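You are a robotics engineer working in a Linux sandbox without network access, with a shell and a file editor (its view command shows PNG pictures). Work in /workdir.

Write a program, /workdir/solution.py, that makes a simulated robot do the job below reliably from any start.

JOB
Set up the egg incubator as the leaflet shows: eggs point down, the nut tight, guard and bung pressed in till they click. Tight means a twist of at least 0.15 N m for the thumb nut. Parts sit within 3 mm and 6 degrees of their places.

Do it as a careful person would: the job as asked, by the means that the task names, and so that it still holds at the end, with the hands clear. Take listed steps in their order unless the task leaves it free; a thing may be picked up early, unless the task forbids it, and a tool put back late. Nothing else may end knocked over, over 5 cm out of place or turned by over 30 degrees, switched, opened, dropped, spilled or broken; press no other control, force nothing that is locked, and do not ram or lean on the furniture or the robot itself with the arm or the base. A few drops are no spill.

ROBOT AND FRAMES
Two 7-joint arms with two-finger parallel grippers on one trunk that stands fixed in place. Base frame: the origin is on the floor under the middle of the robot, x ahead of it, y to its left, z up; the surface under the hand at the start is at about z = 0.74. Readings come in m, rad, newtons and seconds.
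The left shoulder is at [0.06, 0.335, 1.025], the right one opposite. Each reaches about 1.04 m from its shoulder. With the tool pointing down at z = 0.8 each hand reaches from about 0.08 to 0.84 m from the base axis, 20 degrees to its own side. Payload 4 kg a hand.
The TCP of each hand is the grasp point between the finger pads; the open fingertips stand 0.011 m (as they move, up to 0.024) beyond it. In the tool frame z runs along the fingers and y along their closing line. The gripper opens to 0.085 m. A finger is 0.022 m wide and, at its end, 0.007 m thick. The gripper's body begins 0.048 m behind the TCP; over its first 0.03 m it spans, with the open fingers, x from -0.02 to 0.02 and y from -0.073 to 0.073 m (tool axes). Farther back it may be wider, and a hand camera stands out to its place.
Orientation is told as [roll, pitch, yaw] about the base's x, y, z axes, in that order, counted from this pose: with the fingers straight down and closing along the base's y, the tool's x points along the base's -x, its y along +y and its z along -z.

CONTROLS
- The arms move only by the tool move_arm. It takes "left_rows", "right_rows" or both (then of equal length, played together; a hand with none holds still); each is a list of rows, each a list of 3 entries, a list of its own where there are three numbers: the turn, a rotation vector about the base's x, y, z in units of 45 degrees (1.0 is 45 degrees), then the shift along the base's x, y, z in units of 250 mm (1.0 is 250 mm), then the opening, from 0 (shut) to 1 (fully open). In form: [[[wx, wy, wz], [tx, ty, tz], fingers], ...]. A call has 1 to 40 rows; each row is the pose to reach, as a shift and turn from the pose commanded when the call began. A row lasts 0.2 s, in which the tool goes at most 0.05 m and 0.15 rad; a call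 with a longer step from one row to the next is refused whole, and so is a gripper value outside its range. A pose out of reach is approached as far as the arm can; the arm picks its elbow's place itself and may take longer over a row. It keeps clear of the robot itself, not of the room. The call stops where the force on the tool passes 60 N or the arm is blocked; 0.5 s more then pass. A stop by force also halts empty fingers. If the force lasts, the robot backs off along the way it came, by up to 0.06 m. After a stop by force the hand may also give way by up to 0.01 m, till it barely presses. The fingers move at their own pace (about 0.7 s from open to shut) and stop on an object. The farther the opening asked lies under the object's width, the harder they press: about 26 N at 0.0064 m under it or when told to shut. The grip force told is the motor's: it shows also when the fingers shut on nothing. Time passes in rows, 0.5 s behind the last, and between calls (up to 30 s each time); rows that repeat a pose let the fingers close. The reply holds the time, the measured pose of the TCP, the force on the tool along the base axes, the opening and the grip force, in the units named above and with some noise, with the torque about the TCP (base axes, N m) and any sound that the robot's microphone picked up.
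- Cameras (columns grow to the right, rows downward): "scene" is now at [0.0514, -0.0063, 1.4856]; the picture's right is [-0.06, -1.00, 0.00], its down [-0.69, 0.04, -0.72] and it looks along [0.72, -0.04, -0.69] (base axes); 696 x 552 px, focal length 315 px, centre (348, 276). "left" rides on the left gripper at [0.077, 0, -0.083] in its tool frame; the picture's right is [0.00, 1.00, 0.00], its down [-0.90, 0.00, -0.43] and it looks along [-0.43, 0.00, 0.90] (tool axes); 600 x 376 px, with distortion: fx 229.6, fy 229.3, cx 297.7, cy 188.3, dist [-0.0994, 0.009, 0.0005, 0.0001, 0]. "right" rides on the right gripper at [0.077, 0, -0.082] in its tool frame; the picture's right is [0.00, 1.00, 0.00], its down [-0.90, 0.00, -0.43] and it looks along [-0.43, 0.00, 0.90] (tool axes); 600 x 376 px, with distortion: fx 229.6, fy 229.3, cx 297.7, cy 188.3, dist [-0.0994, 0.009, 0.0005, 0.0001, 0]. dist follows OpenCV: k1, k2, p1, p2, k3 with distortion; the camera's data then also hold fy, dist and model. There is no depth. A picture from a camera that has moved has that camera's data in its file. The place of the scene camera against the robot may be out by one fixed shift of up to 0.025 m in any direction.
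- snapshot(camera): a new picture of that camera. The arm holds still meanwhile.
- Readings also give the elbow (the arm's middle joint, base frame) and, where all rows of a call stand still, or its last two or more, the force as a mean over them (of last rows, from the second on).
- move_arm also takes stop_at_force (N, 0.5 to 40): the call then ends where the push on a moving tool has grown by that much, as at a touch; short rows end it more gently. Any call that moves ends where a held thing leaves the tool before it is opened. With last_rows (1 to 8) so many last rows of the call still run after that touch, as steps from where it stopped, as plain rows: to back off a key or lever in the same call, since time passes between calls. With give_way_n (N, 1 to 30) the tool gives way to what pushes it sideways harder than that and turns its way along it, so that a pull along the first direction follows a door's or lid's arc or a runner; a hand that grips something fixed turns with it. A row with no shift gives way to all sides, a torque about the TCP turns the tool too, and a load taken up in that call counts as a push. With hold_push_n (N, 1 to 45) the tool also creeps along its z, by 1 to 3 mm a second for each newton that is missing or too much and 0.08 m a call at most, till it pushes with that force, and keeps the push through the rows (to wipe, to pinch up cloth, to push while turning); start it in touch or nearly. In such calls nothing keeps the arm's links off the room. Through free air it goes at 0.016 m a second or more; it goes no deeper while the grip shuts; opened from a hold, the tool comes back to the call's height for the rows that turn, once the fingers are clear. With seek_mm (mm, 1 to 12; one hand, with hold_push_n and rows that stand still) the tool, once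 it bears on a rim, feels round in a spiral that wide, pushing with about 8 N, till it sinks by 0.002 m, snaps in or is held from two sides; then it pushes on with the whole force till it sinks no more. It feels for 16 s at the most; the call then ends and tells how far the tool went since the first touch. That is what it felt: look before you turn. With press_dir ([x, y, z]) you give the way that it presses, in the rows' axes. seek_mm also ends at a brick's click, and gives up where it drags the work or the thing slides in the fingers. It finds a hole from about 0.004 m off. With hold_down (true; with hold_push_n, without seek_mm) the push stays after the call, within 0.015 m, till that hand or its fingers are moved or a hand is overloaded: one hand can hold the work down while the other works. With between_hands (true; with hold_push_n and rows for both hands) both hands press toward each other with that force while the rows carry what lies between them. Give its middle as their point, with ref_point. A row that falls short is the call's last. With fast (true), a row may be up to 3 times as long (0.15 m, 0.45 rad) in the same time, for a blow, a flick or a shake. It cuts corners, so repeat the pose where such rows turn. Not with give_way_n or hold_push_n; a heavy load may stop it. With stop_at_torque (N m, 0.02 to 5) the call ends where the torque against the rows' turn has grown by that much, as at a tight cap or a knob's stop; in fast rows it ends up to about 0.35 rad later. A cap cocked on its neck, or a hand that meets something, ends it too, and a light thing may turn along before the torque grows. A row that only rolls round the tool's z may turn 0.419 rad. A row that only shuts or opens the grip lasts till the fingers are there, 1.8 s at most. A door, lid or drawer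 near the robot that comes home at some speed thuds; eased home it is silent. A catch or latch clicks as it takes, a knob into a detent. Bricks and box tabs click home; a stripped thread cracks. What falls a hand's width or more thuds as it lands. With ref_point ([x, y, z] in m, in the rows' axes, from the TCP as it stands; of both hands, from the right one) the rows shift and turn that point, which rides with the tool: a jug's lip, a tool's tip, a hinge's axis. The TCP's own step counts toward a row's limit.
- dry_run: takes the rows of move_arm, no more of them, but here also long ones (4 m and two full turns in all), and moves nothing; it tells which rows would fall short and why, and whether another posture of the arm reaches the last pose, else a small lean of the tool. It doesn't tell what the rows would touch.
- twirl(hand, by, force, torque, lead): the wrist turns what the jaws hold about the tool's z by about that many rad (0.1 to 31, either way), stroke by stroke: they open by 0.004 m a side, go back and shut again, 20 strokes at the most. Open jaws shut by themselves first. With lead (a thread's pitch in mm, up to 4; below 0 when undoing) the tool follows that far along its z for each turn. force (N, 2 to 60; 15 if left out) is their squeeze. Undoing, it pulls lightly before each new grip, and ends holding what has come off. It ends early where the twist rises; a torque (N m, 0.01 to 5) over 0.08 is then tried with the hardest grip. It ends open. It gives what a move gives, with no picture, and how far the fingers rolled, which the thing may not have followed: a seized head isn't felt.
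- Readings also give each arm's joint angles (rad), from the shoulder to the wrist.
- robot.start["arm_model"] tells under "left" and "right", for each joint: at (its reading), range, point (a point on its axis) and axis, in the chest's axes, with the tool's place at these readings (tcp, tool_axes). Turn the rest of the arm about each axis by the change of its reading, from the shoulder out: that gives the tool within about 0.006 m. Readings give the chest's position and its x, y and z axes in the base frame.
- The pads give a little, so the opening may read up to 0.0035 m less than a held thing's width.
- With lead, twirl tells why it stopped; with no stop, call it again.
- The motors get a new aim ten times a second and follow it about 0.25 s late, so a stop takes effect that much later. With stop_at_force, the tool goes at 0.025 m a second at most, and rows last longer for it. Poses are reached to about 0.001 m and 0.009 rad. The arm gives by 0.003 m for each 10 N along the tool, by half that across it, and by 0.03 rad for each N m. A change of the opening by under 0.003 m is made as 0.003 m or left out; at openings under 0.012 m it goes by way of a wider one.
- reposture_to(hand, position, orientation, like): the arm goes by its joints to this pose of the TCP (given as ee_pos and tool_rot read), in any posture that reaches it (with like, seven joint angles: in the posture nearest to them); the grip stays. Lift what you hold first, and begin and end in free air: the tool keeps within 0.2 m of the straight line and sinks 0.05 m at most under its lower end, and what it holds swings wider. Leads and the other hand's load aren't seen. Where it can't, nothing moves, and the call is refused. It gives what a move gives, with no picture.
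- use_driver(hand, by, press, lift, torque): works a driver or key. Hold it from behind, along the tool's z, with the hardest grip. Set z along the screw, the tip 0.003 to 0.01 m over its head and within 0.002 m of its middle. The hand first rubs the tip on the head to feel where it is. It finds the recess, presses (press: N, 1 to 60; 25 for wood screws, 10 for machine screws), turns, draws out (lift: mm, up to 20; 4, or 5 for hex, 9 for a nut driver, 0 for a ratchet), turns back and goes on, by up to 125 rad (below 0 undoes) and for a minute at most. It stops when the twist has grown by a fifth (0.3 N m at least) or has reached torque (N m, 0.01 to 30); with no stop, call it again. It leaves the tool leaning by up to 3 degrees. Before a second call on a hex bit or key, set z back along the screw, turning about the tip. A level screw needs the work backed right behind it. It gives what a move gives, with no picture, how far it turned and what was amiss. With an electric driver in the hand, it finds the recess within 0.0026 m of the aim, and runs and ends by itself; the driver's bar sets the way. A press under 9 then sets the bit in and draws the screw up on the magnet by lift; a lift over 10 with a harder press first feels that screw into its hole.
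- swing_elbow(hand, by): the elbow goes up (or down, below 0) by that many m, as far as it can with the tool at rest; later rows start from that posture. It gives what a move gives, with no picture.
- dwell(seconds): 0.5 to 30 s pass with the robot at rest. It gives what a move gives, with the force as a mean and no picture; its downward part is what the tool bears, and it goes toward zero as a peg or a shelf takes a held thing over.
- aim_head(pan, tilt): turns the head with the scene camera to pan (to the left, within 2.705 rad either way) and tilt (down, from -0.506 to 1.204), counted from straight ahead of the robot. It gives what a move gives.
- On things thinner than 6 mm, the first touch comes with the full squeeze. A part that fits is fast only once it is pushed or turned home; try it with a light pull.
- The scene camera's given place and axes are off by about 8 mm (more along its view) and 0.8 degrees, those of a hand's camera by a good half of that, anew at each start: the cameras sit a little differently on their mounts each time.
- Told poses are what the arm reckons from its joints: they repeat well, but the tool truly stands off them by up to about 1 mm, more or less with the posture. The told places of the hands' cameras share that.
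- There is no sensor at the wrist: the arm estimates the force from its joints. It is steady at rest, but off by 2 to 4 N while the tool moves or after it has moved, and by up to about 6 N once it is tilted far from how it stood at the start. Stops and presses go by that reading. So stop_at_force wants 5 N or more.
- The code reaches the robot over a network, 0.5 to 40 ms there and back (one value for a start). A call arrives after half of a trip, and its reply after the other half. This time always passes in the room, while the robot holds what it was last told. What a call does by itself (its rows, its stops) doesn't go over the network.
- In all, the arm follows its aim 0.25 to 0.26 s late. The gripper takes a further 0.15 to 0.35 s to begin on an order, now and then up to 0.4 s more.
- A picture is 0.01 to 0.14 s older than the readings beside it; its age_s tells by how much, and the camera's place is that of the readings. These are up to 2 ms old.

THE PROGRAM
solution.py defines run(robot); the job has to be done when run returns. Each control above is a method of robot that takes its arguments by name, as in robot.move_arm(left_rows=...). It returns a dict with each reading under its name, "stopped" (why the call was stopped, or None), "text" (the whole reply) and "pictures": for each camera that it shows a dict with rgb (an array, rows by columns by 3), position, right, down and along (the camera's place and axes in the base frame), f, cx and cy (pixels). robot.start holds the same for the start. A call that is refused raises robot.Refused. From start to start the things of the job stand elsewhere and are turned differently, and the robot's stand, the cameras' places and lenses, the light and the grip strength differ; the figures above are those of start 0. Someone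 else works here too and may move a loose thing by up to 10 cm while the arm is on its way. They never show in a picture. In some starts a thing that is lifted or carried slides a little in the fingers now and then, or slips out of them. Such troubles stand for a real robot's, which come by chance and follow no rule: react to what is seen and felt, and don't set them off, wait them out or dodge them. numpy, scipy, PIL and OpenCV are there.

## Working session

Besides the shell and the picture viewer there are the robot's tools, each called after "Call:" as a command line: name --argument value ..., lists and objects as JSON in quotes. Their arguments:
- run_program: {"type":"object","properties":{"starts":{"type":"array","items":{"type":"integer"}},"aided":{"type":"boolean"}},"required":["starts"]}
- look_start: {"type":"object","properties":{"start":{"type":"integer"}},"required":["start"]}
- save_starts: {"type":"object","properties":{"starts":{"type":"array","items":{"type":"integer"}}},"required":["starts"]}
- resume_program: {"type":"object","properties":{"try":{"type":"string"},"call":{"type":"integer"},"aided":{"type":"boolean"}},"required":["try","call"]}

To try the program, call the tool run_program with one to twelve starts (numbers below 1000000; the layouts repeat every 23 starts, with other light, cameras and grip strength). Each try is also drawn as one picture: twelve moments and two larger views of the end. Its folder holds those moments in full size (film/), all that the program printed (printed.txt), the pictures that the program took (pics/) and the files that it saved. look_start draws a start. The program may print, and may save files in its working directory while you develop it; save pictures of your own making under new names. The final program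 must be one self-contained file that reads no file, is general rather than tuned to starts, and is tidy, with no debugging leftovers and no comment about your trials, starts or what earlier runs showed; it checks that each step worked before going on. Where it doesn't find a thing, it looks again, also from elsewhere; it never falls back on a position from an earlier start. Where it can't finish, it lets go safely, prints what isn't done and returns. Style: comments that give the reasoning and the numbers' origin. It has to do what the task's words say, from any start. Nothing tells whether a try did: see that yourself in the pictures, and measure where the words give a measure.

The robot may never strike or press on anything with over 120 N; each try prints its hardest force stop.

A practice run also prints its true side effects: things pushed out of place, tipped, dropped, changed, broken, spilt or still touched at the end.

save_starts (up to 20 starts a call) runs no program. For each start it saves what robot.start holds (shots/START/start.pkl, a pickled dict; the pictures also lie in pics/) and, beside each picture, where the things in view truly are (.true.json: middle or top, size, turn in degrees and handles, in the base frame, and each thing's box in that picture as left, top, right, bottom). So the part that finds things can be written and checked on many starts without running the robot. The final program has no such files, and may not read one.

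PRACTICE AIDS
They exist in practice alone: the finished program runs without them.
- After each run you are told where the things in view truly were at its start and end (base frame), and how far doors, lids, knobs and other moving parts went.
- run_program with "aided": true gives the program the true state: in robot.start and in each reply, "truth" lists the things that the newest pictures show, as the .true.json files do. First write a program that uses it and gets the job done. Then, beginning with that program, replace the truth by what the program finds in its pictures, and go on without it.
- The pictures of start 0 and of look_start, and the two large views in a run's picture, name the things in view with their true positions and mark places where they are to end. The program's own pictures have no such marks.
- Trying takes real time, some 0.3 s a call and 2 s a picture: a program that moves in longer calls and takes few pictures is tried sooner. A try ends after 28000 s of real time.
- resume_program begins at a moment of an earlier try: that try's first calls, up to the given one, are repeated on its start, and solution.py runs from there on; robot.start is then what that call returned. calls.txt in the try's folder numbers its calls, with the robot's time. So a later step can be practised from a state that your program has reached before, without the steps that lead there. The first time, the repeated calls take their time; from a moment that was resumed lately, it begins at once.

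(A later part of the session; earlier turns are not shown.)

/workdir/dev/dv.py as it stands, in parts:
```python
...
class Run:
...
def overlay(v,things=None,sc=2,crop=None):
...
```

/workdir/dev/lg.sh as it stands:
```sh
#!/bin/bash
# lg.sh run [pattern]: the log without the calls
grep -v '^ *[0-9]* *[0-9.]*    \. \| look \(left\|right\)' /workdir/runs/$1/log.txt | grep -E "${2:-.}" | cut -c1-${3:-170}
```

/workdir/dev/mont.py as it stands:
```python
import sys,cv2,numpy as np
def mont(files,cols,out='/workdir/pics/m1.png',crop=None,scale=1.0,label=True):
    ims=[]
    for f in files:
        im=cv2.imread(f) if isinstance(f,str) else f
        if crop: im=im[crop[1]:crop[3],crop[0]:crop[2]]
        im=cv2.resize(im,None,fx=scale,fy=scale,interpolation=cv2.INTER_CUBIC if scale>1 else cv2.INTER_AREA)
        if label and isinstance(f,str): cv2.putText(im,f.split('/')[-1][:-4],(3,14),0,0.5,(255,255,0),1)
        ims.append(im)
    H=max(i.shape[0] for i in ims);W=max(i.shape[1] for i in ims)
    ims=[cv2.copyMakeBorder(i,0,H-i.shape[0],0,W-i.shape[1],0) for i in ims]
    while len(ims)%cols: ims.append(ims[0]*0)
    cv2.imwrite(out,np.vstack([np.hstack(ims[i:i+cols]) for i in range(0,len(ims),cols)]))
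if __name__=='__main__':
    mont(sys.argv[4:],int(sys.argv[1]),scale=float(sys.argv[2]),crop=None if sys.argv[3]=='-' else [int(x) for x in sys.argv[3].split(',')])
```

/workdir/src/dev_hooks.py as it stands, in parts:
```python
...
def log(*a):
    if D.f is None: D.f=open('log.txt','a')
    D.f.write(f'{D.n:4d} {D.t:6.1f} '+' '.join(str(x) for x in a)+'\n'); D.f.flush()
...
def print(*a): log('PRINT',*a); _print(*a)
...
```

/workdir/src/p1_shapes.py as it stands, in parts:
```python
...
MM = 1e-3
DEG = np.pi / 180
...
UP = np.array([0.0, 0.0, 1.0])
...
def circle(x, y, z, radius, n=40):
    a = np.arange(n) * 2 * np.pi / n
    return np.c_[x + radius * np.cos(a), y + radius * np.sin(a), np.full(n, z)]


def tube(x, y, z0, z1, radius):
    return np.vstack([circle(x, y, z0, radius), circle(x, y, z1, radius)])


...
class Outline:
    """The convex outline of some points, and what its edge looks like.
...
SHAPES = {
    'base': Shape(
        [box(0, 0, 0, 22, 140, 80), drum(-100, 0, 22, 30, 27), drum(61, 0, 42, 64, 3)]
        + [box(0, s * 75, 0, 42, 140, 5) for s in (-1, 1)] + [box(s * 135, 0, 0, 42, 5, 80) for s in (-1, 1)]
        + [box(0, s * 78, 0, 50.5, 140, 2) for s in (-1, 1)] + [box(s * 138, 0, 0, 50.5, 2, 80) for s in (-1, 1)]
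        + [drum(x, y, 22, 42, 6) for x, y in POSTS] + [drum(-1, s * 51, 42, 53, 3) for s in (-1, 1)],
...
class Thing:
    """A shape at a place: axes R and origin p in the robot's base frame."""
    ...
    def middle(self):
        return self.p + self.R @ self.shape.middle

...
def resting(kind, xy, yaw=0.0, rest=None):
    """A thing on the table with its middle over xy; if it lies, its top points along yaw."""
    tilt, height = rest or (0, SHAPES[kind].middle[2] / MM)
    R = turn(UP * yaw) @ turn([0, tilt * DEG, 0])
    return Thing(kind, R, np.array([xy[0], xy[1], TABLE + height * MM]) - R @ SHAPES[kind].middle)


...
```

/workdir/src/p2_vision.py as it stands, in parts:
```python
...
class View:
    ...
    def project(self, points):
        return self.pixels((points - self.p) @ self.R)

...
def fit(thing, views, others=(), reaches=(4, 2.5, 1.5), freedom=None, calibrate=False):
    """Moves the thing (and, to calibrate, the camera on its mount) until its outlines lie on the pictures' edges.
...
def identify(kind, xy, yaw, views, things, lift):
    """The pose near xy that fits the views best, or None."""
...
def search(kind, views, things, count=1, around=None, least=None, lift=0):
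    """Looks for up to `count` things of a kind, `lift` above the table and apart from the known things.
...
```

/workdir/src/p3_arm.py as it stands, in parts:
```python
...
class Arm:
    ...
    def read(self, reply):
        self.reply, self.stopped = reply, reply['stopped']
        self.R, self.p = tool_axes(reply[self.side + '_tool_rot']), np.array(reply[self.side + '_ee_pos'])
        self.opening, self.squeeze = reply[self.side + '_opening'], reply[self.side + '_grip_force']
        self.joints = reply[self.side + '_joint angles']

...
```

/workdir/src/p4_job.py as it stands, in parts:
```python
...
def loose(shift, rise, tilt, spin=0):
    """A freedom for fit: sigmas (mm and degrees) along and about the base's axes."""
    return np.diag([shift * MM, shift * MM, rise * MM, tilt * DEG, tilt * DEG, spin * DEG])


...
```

```bash
cd /workdir && for s in 2 8 9 15 17 18; do echo == $s; dev/lg.sh 013_start$s 'LOST|PRINT' 150 | head -12; done
```

```text
== 2
 340  698.7 PRINT done sim 699 cpu 34 real 699
== 8
 356  735.9 PRINT done sim 736 cpu 42 real 760
== 9
 282  595.4 PRINT Setback: the cover slipped out of the fingers.
 288  606.5 refit [286, 288] LOST bung:0.00(532.5,86.1,740.0) t0.0 err(-2.5,124.1,-3.0) T90 rate 0.00 moved 
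 315  647.3 refit [315] LOST bung:0.44(537.8,-39.5,740.0) t0.0 err(2.8,-1.5,-3.0) T90 rate 0.06 moved 
 315  647.3 PRINT Setback: the bung is not between the fingers.
 327  671.7 refit [327] LOST bung:0.49(537.6,-39.3,740.0) t0.0 err(2.6,-1.3,-3.0) T90 rate 0.05 moved 
 327  671.7 PRINT Setback: the bung is not between the fingers.
 339  696.1 refit [339] LOST bung:0.46(537.7,-39.7,740.0) t0.0 err(2.7,-1.7,-3.0) T90 rate 0.05 moved 
 339  696.1 PRINT Setback: the bung is not between the fingers.
 351  720.6 refit [351] LOST bung:0.46(537.4,-39.5,740.0) t0.0 err(2.4,-1.5,-3.0) T90 rate 0.05 moved 
 351  720.6 PRINT Setback: the bung is not between the fingers.
 363  745.0 refit [363] LOST bung:0.45(537.8,-39.4,740.0) t0.0 err(2.8,-1.4,-3.0) T90 rate 0.05 moved 
 363  745.0 PRINT Setback: the bung is not between the fingers.
== 15
 376  746.8 refit [374, 376] LOST cover:0.55(672.4,-62.2,782.3) t0.0 err(-0.6,-1.2,0.3) T0 dy-0.2 rate 0.54 moved 
 376  746.8 PRINT Setback: the cover is not where it was.
 386  771.6 refit [384, 386] LOST cover:0.61(671.9,-62.8,782.7) t0.0 err(-1.1,-1.8,0.7) T0 dy-0.4 rate 0.56 moved 
 386  771.6 PRINT Setback: the cover is not where it was.
 455  873.5 PRINT done sim 874 cpu 43 real 876
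== 17
  81  133.7 refit [81] LOST guard:0.88(335.5,19.7,740.0) t0.0 err(27.5,-46.3,0.5) T0 rate 0.03 moved 
  81  133.7 PRINT Setback: the guard is not between the fingers.
  87  146.3 refit [87, 85] LOST guard:0.01(335.5,19.7,740.0) t0.0 err(27.5,-46.3,0.5) T0 rate 0.01 moved 
 399  768.6 PRINT Setback: the cover does not go in.
 428  820.1 refit [420, 422, 428] LOST base:0.54(640.2,7.4,739.2) t0.0 err(1.2,-1.6,-0.8) T0 dy0.2 rate 0.42 moved 
 428  820.1 PRINT Setback: the base is not where it was.
 457  871.2 refit [449, 451, 457] LOST base:0.59(643.0,0.0,740.5) t0.0 err(4.0,-9.0,0.5) T0 dy0.1 rate 0.45 moved 
 457  871.2 PRINT Setback: the base is not where it was.
 468  898.4 refit [466, 468] LOST base:0.49(643.0,0.0,740.5) t0.0 err(4.0,-9.0,0.5) T0 dy0.1 rate 0.49 moved 
 570 1017.4 PRINT Setback: the cover does not go in.
 581 1040.4 refit [579, 581] LOST base:0.22(606.5,-68.8,741.4) t0.0 err(-32.5,-78.8,1.4) T0 dy-89.8 rate 0.22 moved 
 593 1058.9 refit [591, 593] LOST base:0.47(606.8,-68.8,741.6) t0.0 err(-32.2,-78.8,1.6) T0 dy-89.8 rate 0.31 moved 
== 18
  85  127.7 refit [83, 85] LOST pot:0.71(436.2,-168.9,762.4) t0.0 err(0.2,0.1,0.4) T0 rate 0.49 moved 
  85  127.7 PRINT Setback: the pot is not where it was.
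 375  730.6 PRINT done sim 731 cpu 39 real 725
```

```bash
cd /workdir && grep -n -B9 -A14 'slipped out' runs/013_start9/log.txt | cut -c1-220 | head -40; grep -l 'slipped out\|did not close' runs/*/log.txt; grep -h 'heard' runs/01*/log.txt | sed 's/.*\[/[/' | sort | uniq -c | sort -rn | head -20
```

```text
427- 276  586.5    . move_ l 2  (697.8,259.1,893.3) (0.0,22.5,172.8) F (-0.2,-0.5,0.6) op 24.1 0.0 q    
428- 277  587.4    . move_ l 2  (698.0,259.2,883.2) (0.0,22.6,172.8) F (-0.2,-0.5,0.2) op 24.1 0.0 q    
429- 278  590.1    . move_ l 11 {'stop_at_force': 10} (697.4,258.1,836.3) (0.0,22.4,173.3) F (1.3,-0.9,0.1) op 24.1 0.0 q    
430- 279  590.1 look left
431- 279  590.1 refit [279] cover:0.52(704.8,257.7,740.0) t0.0 err(-0.2,0.7,0.0) T0 dy-0.2 moved (-0.0,-0.3,0.0)
432- 279  590.1 refit [275, 279] cover:0.62(705.0,257.8,739.3) t0.0 err(0.0,0.8,-0.7) T0 dy-0.1 moved (0.2,-0.2,-0.7)
433- 280  591.5    . move_ l 1  (697.5,258.3,836.7) (-0.1,22.5,173.3) F (1.6,-0.6,0.3) op 14.0 23.7 q    
434- 281  593.1    . move_ l 6  (696.7,259.0,906.7) (0.0,22.4,173.4) F (1.2,-0.4,-3.4) op 14.0 23.1 q    
435- 282  595.4    . move_ l 15  (659.5,131.2,976.9) (0.0,22.5,179.5) F (0.9,-1.3,0.1) op 6.5 0.1 q (0.3,0.6,-0.2,1.4,0.4,0.9,-0.6)  stopped in row 7 (left hand): the held thing left the tool; the commanded pose is now t
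436: 282  595.4 PRINT Setback: the cover slipped out of the fingers.
437- 283  596.7    . move_ l 1  (659.5,131.5,977.2) (0.0,22.5,179.5) F (0.9,-1.3,0.3) op 19.1 0.1 q    
438- 284  597.6    . move_ l 2  (659.5,131.5,977.2) (0.0,22.5,179.5) F (1.0,-1.3,0.4) op 19.1 0.0 q    
439- 285  602.7    . move_ l 22  (666.6,131.1,939.9) (0.0,0.0,51.4) F (0.4,-1.6,0.2) op 85.3 0.0 q (0.1,1.0,-0.8,0.8,0.6,1.5,1.7)   
440- 286  602.7 look left
441- 287  606.5    . move_ l 16  (667.2,130.7,939.9) (0.0,-0.2,161.4) F (1.1,-0.2,0.4) op 85.3 0.0 q (0.2,0.9,-0.4,0.8,0.3,1.5,-0.1)   
442- 288  606.5 look left
443- 288  606.5 refit [286, 288] LOST bung:0.00(532.5,86.1,740.0) t0.0 err(-2.5,124.1,-3.0) T90 rate 0.00 moved 
444- 288  606.5 refit [286, 288] base:0.80(674.8,-108.0,740.5) t0.0 err(-0.2,1.0,0.5) T0 dy0.0 moved (-0.7,1.6,0.0)
445- 288  606.5    thing base:0.80(674.8,-108.0,740.5) t0.0 err(-0.2,1.0,0.5) T0 dy0.0
446- 288  606.5    thing leaflet:0.00(891.0,-40.0,740.0) t24.0 err(-96.0,-9.0,-133.0) T0
447- 288  606.5    thing stand:0.00(759.1,-376.0,740.0) t0.0 err(-0.9,-1.0,0.0) T0 dy179.8
448- 288  606.5    thing block:0.00(689.1,-526.4,740.0) t0.0 err(-0.9,-1.4,0.0) T0
449- 288  606.5    thing thermometer:0.00(628.2,-530.0,755.0) t90.0 err(-1.9,-0.7,0.0) T90
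450- 288  606.5    thing pot:0.65(774.4,-91.4,762.0) t0.0 err(0.4,-0.4,0.0) T0
runs/010_start2/log.txt
runs/013_start9/log.txt
     19 ['heard: snap']
      1 ['heard: thud']
```

```bash
cd /workdir && ls runs/013_start9 runs/013_start9/film; sed -n 270,290p runs/013_start9/calls.txt | cut -c1-200; grep -h 'left the\|leaves\|slip' runs/*/log.txt | grep '    \. ' | cut -c1-260
```

```text
runs/013_start9:
calls.txt
dev.pkl
film
film.png
log.txt
pics
printed.txt
solution.py

runs/013_start9/film:
00_0s.png
01_23s.png
02_60s.png
03_83s.png
04_107s.png
05_138s.png
06_186s.png
07_376s.png
08_470s.png
09_581s.png
10_716s.png
11_876s.png
270 574.1 s snapshot
271 575.8 s move_arm
272 575.8 s snapshot
273 580.9 s move_arm
274 585.6 s move_arm
275 585.6 s snapshot
276 586.5 s move_arm
277 587.4 s move_arm
278 590.1 s move_arm
279 590.1 s snapshot
280 591.5 s move_arm
281 593.1 s move_arm
282 595.4 s move_arm
283 596.7 s move_arm
284 597.6 s move_arm
285 602.7 s move_arm
286 602.7 s snapshot
287 606.5 s move_arm
288 606.6 s snapshot
289 611.5 s move_arm
290 616.8 s move_arm
  92  137.7    . move_ r 8  (540.8,-302.5,870.4) (0.0,0.1,-135.3) F (0.2,-0.3,0.0) op 2.7 0.1 q (-0.1,0.6,-0.2,1.6,0.2,0.9,0.6)  stopped in row 4 (right hand): the held thing left the tool; the commanded pose is now the measured one 
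 282  595.4    . move_ l 15  (659.5,131.2,976.9) (0.0,22.5,179.5) F (0.9,-1.3,0.1) op 6.5 0.1 q (0.3,0.6,-0.2,1.4,0.4,0.9,-0.6)  stopped in row 7 (left hand): the held thing left the tool; the commanded pose is now the measured one ['heard: thud']
```

```bash
cd /workdir && cat > /tmp/a.py <<'E'
exec(open('/workdir/dev/dv.py').read().split("if __name__")[0])
r=Run('013_start9'); ns=[n for n in sorted(r.meta) if 284<n<330]; print(ns)
x=[x for x in r(315).truth if 'bung' in x['name']][0]; print(x)
ims=[]
for n in (288,311,315,319,321):
    if n not in r.meta: continue
    v=r(n); u=v.project(np.array(x['centre'])[None])[0].astype(int); w=40 if n!=315 else 60
    ims.append(overlay(v,[],200/w,(u[0]-w,u[1]-w,u[0]+w,u[1]+w)))
r=Run('013_start2')
for n in (277,281,293,295,298):
    v=r(n); x=[x for x in v.truth if 'bung' in x['name']][0]; u=v.project(np.array(x['centre'])[None])[0].astype(int); w=50
    ims.append(overlay(v,[t for t in v.things if t.kind=='bung'],200/w,(u[0]-w,u[1]-w,u[0]+w,u[1]+w)))
mont(ims,4)
E
python3 /tmp/a.py
```

```text
[286, 288, 291, 295, 299, 301, 307, 309, 311, 315, 319, 321, 323, 327]
{'name': 'filler bung', 'centre': [0.535, -0.038, 0.753], 'size': [0.027, 0.027, 0.02], 'yaw': 85.0, 'tilt': 90, 'foot_top_z': [0.734, 0.772]}
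```

View /workdir/pics/m1.png

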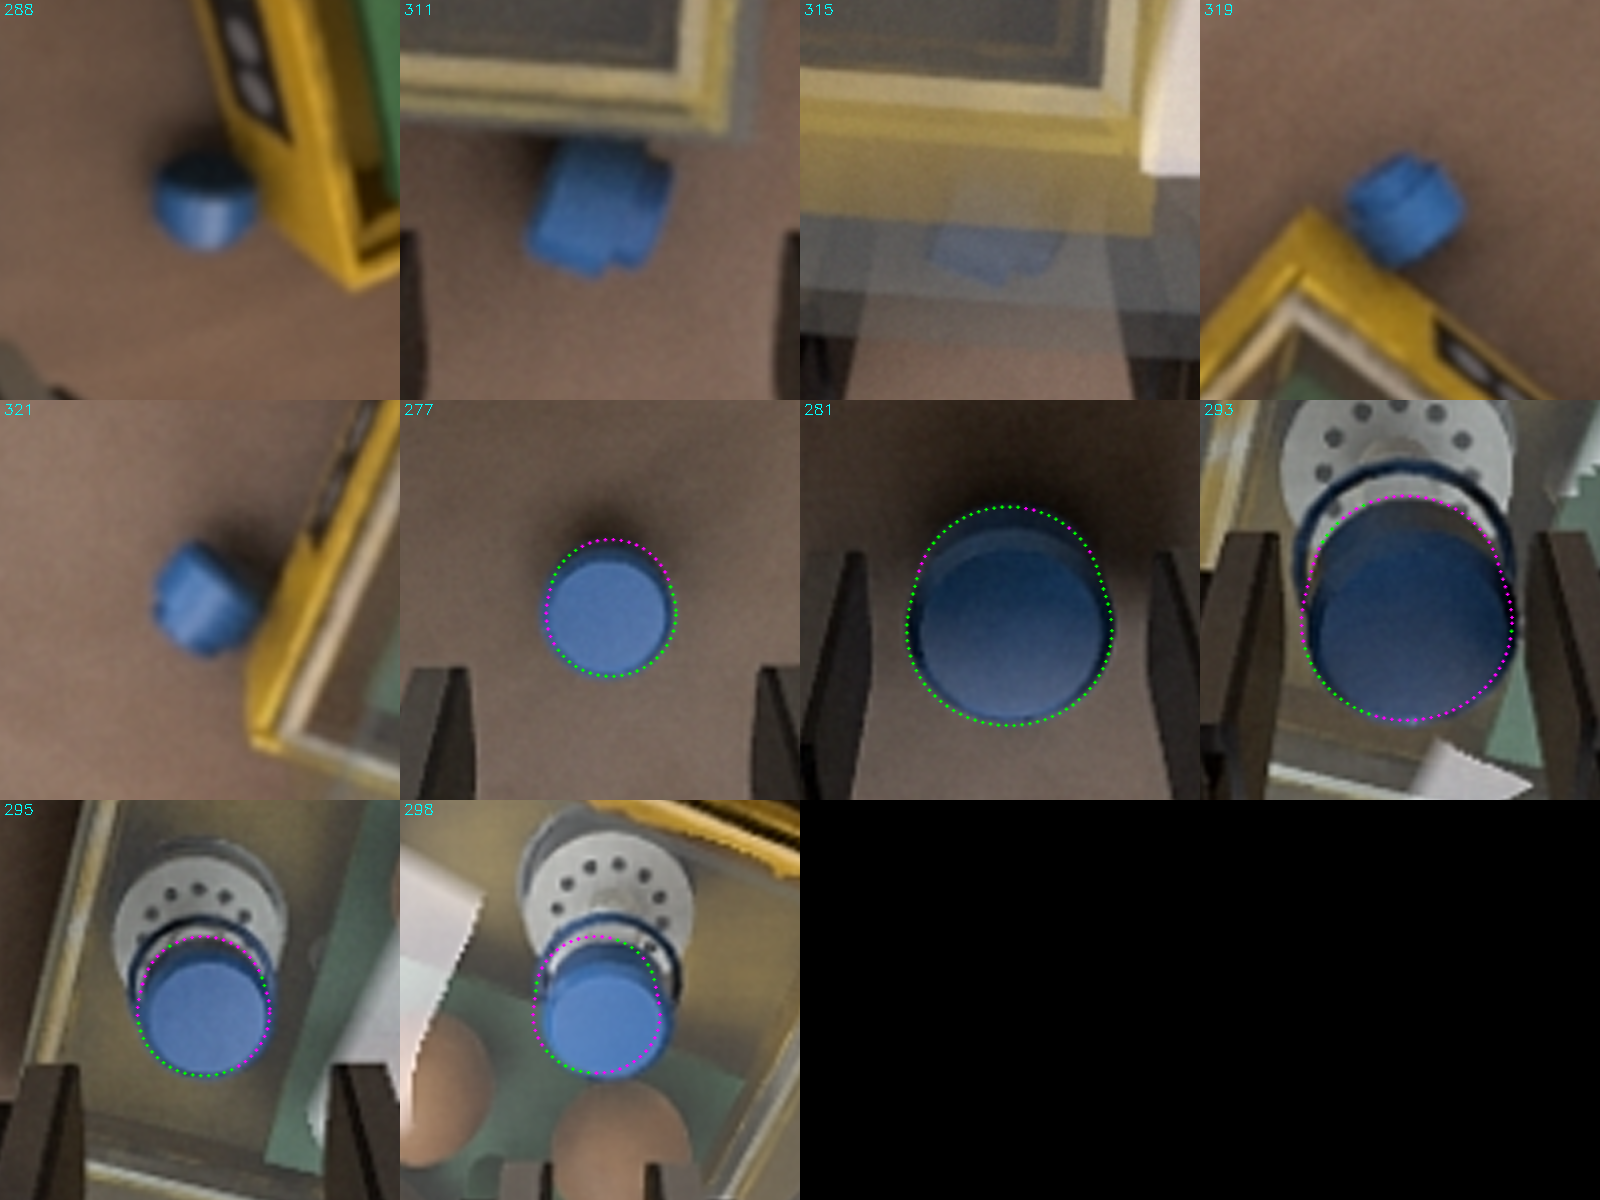

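```bash
cd /workdir && cat > /tmp/a.py <<'E'
exec(open('/workdir/dev/dv.py').read().split("if __name__")[0])
import re
R={os.path.basename(d):Run(os.path.basename(d)) for d in sorted(glob.glob('/workdir/runs/013_*')+glob.glob('/workdir/runs/012_*'))}
C=[]
for name,r in R.items():
    for l in open(r.d+'/log.txt'):
        m=re.search(r'refit (\[.*?\]) bung:[\d.]+\((.*?)\) t0.0 err.* T(\d)\b',l)
        if m: C.append((r,'refit%d'%len(eval(m[1])),eval(m[1]),np.array(eval(m[2]))*MM))
        m=re.match(r' *(\d+) .*inspect bung:[\d.]+\((.*?)\)',l)
        if m: ns=sorted(r.meta); i=ns.index(int(m[1])); C.append((r,'inspect',ns[i-1:i+1],np.array(eval(m[2]))*MM))
head=np.vstack([tube(0, 0, 6.2, 19, 13.2), circle(0, 0, 20, 12.2)])
for name,outs in (('old',[Outline(head,'blue','blue',gap=2)]),
   ('hue',[Outline(head,'hue','blue',gap=2)]),('any',[Outline(head,'any','blue',gap=2)]),
   ('hue+plug',[Outline(head,'hue','blue',gap=2),Outline(tube(0,0,0.3,6,10.7),'hue','blue',gap=2)]),
   ('blue+plug',[Outline(head,'blue','blue',gap=2),Outline(tube(0,0,0.3,6,10.7),'blue','blue',gap=2)]),
   ('hull',[Outline(np.vstack([head,circle(0,0,.3,10.7)]),'hue','blue',gap=2)]),
   ):
    SHAPES['bung'].outlines=outs; E={}
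    for r,k,ns,p in C:
        v=[r(n) for n in ns]; x=[x for x in v[-1].truth if 'bung' in x['name']][0]
        t=Thing('bung',np.eye(3),np.array(x['centre'])-UP*.01+[.001,0,0]); o=[t for t in v[-1].things if t.kind!='bung']
        fit(t,v,o,(6,4,2.5,1.5),loose(3,2*(len(v)>1),1*(k=='inspect'))); E.setdefault(k,[]).append(np.r_[(t.middle-x['centre'])/MM,t.score])
    print(name,' | '.join(f"{k} xy{np.sqrt(np.mean(np.array(e)[:,:2]**2)):.1f} z{np.mean(np.array(e)[:,2]):.1f} s{np.min(np.array(e)[:,3]):.2f}/{np.median(np.array(e)[:,3]):.2f}" for k,e in E.items()))
    r=R['013_start9']
    for ns in ([286,288],[319,321],[311,319,321]):
        v=[r(n) for n in ns]; o=[t for t in v[-1].things if t.kind!='bung']; s=''
        for rest,yaws in (((0,10),[0]),((180,10),[0]),((90,13.3),np.arange(0,360,20))):
            T=[resting('bung',(.535,-.038),y*DEG,rest) for y in yaws]
            for t in T: fit(t,v,o)
            t=max(T,key=lambda t:t.evidence); s+=f' t{rest[0]}:{t.score:.2f}/{t.evidence:.0f}'
        t2=identify('bung',np.array([.535,-.038]),0,v,o,0)
        print('    ',ns,s,f'az{np.degrees(np.arctan2(t.R[1,2],t.R[0,2])):.0f}','->',round(t2.tilt/DEG),round(t2.score,2),f'az{np.degrees(np.arctan2(t2.R[1,2],t2.R[0,2])):.0f}')
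E
python3 /tmp/a.py
```

```text
old refit1 xy0.5 z0.0 s0.63/0.79 | refit2 xy0.4 z-0.4 s0.83/0.86 | inspect xy0.8 z-1.7 s0.60/0.71
     [286, 288]  t0:0.67/15 t180:0.68/13 t90:0.70/16 az71 -> 0 0.67 az0
     [319, 321]  t0:0.55/17 t180:0.55/18 t90:0.57/16 az-1 -> 0 0.55 az0
     [311, 319, 321]  t0:0.53/23 t180:0.48/16 t90:0.59/27 az-3 -> 0 0.53 az0
hue refit1 xy0.5 z0.0 s0.75/0.82 | refit2 xy0.4 z-0.3 s0.84/0.86 | inspect xy0.5 z-0.6 s0.71/0.79
     [286, 288]  t0:0.66/15 t180:0.66/12 t90:0.69/16 az62 -> 0 0.66 az0
     [319, 321]  t0:0.56/18 t180:0.54/17 t90:0.55/15 az0 -> 0 0.56 az0
     [311, 319, 321]  t0:0.54/25 t180:0.47/15 t90:0.58/25 az-3 -> 0 0.54 az0
any refit1 xy0.5 z0.0 s0.73/0.80 | refit2 xy0.4 z-0.2 s0.83/0.86 | inspect xy0.5 z-0.4 s0.72/0.80
     [286, 288]  t0:0.65/14 t180:0.66/12 t90:0.69/16 az71 -> 0 0.65 az0
     [319, 321]  t0:0.57/19 t180:0.54/16 t90:0.55/15 az-170 -> 0 0.57 az0
     [311, 319, 321]  t0:0.56/27 t180:0.45/14 t90:0.61/28 az-1 -> 0 0.57 az0
hue+plug refit1 xy0.5 z0.0 s0.64/0.81 | refit2 xy0.4 z-0.2 s0.75/0.84 | inspect xy0.5 z-0.6 s0.66/0.72
     [286, 288]  t0:0.60/15 t180:0.51/11 t90:0.63/17 az5 -> 0 0.6 az0
     [319, 321]  t0:0.56/18 t180:0.46/17 t90:0.52/19 az-2 -> 0 0.56 az0
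     [311, 319, 321]  t0:0.54/25 t180:0.41/15 t90:0.58/39 az-4 -> 90 0.58 az-4
blue+plug refit1 xy0.5 z0.0 s0.62/0.79 | refit2 xy0.4 z-0.4 s0.74/0.84 | inspect xy0.8 z-1.8 s0.60/0.64
     [286, 288]  t0:0.62/16 t180:0.49/10 t90:0.64/17 az4 -> 0 0.62 az0
     [319, 321]  t0:0.55/17 t180:0.47/18 t90:0.52/19 az-2 -> 90 0.52 az-2
     [311, 319, 321]  t0:0.53/23 t180:0.41/16 t90:0.58/38 az-5 -> 90 0.57 az-4
hull refit1 xy0.5 z0.0 s0.59/0.82 | refit2 xy0.4 z-0.3 s0.73/0.84 | inspect xy0.5 z-0.6 s0.67/0.73
     [286, 288]  t0:0.53/9 t180:0.57/11 t90:0.66/15 az95 -> 90 0.66 az95
     [319, 321]  t0:0.56/18 t180:0.54/17 t90:0.60/22 az7 -> 90 0.6 az1
     [311, 319, 321]  t0:0.54/25 t180:0.47/15 t90:0.63/36 az-3 -> 90 0.63 az-3
```

```bash
cd /workdir && cat > /tmp/a.py <<'E'
exec(open('/workdir/dev/dv.py').read().split("if __name__")[0])
r=Run('013_start9')
head=np.vstack([tube(0, 0, 6.2, 19, 13.2), circle(0, 0, 20, 12.2)])
SHAPES['bung'].outlines=[Outline(head,'any','blue',gap=1),Outline(tube(0,0,0.3,6,10.7),'any','blue',gap=1)]
ns=[311,319,321,323]; v=[r(n) for n in ns]; o=[t for t in v[-1].things if t.kind!='bung']
t=resting('bung',(.535,-.038),-4*DEG,(90,13.3)); fit(t,v,o); print(t.score,t.middle,t.R[:,2])
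ims=[]
for x in v:
    u=x.project(t.middle[None])[0].astype(int); w=25; ims.append(overlay(x,[t],200/w,(u[0]-w,u[1]-w,u[0]+w,u[1]+w)))
fit(t,v,o,freedom=loose(3,3,10,10)); print(t.score,t.middle,t.R[:,2])
for x in v:
    u=x.project(t.middle[None])[0].astype(int); w=25; ims.append(overlay(x,[t],200/w,(u[0]-w,u[1]-w,u[0]+w,u[1]+w)))
mont(ims,4)
E
python3 /tmp/a.py
```

```text
0.5948294030025614 [ 0.53546929 -0.03888143  0.7533    ] [ 9.97240801e-01 -7.42346657e-02  2.22044605e-16]
0.5919714520061932 [ 0.5354708  -0.03893101  0.75400098] [ 0.99708458 -0.07610865 -0.00546111]
```

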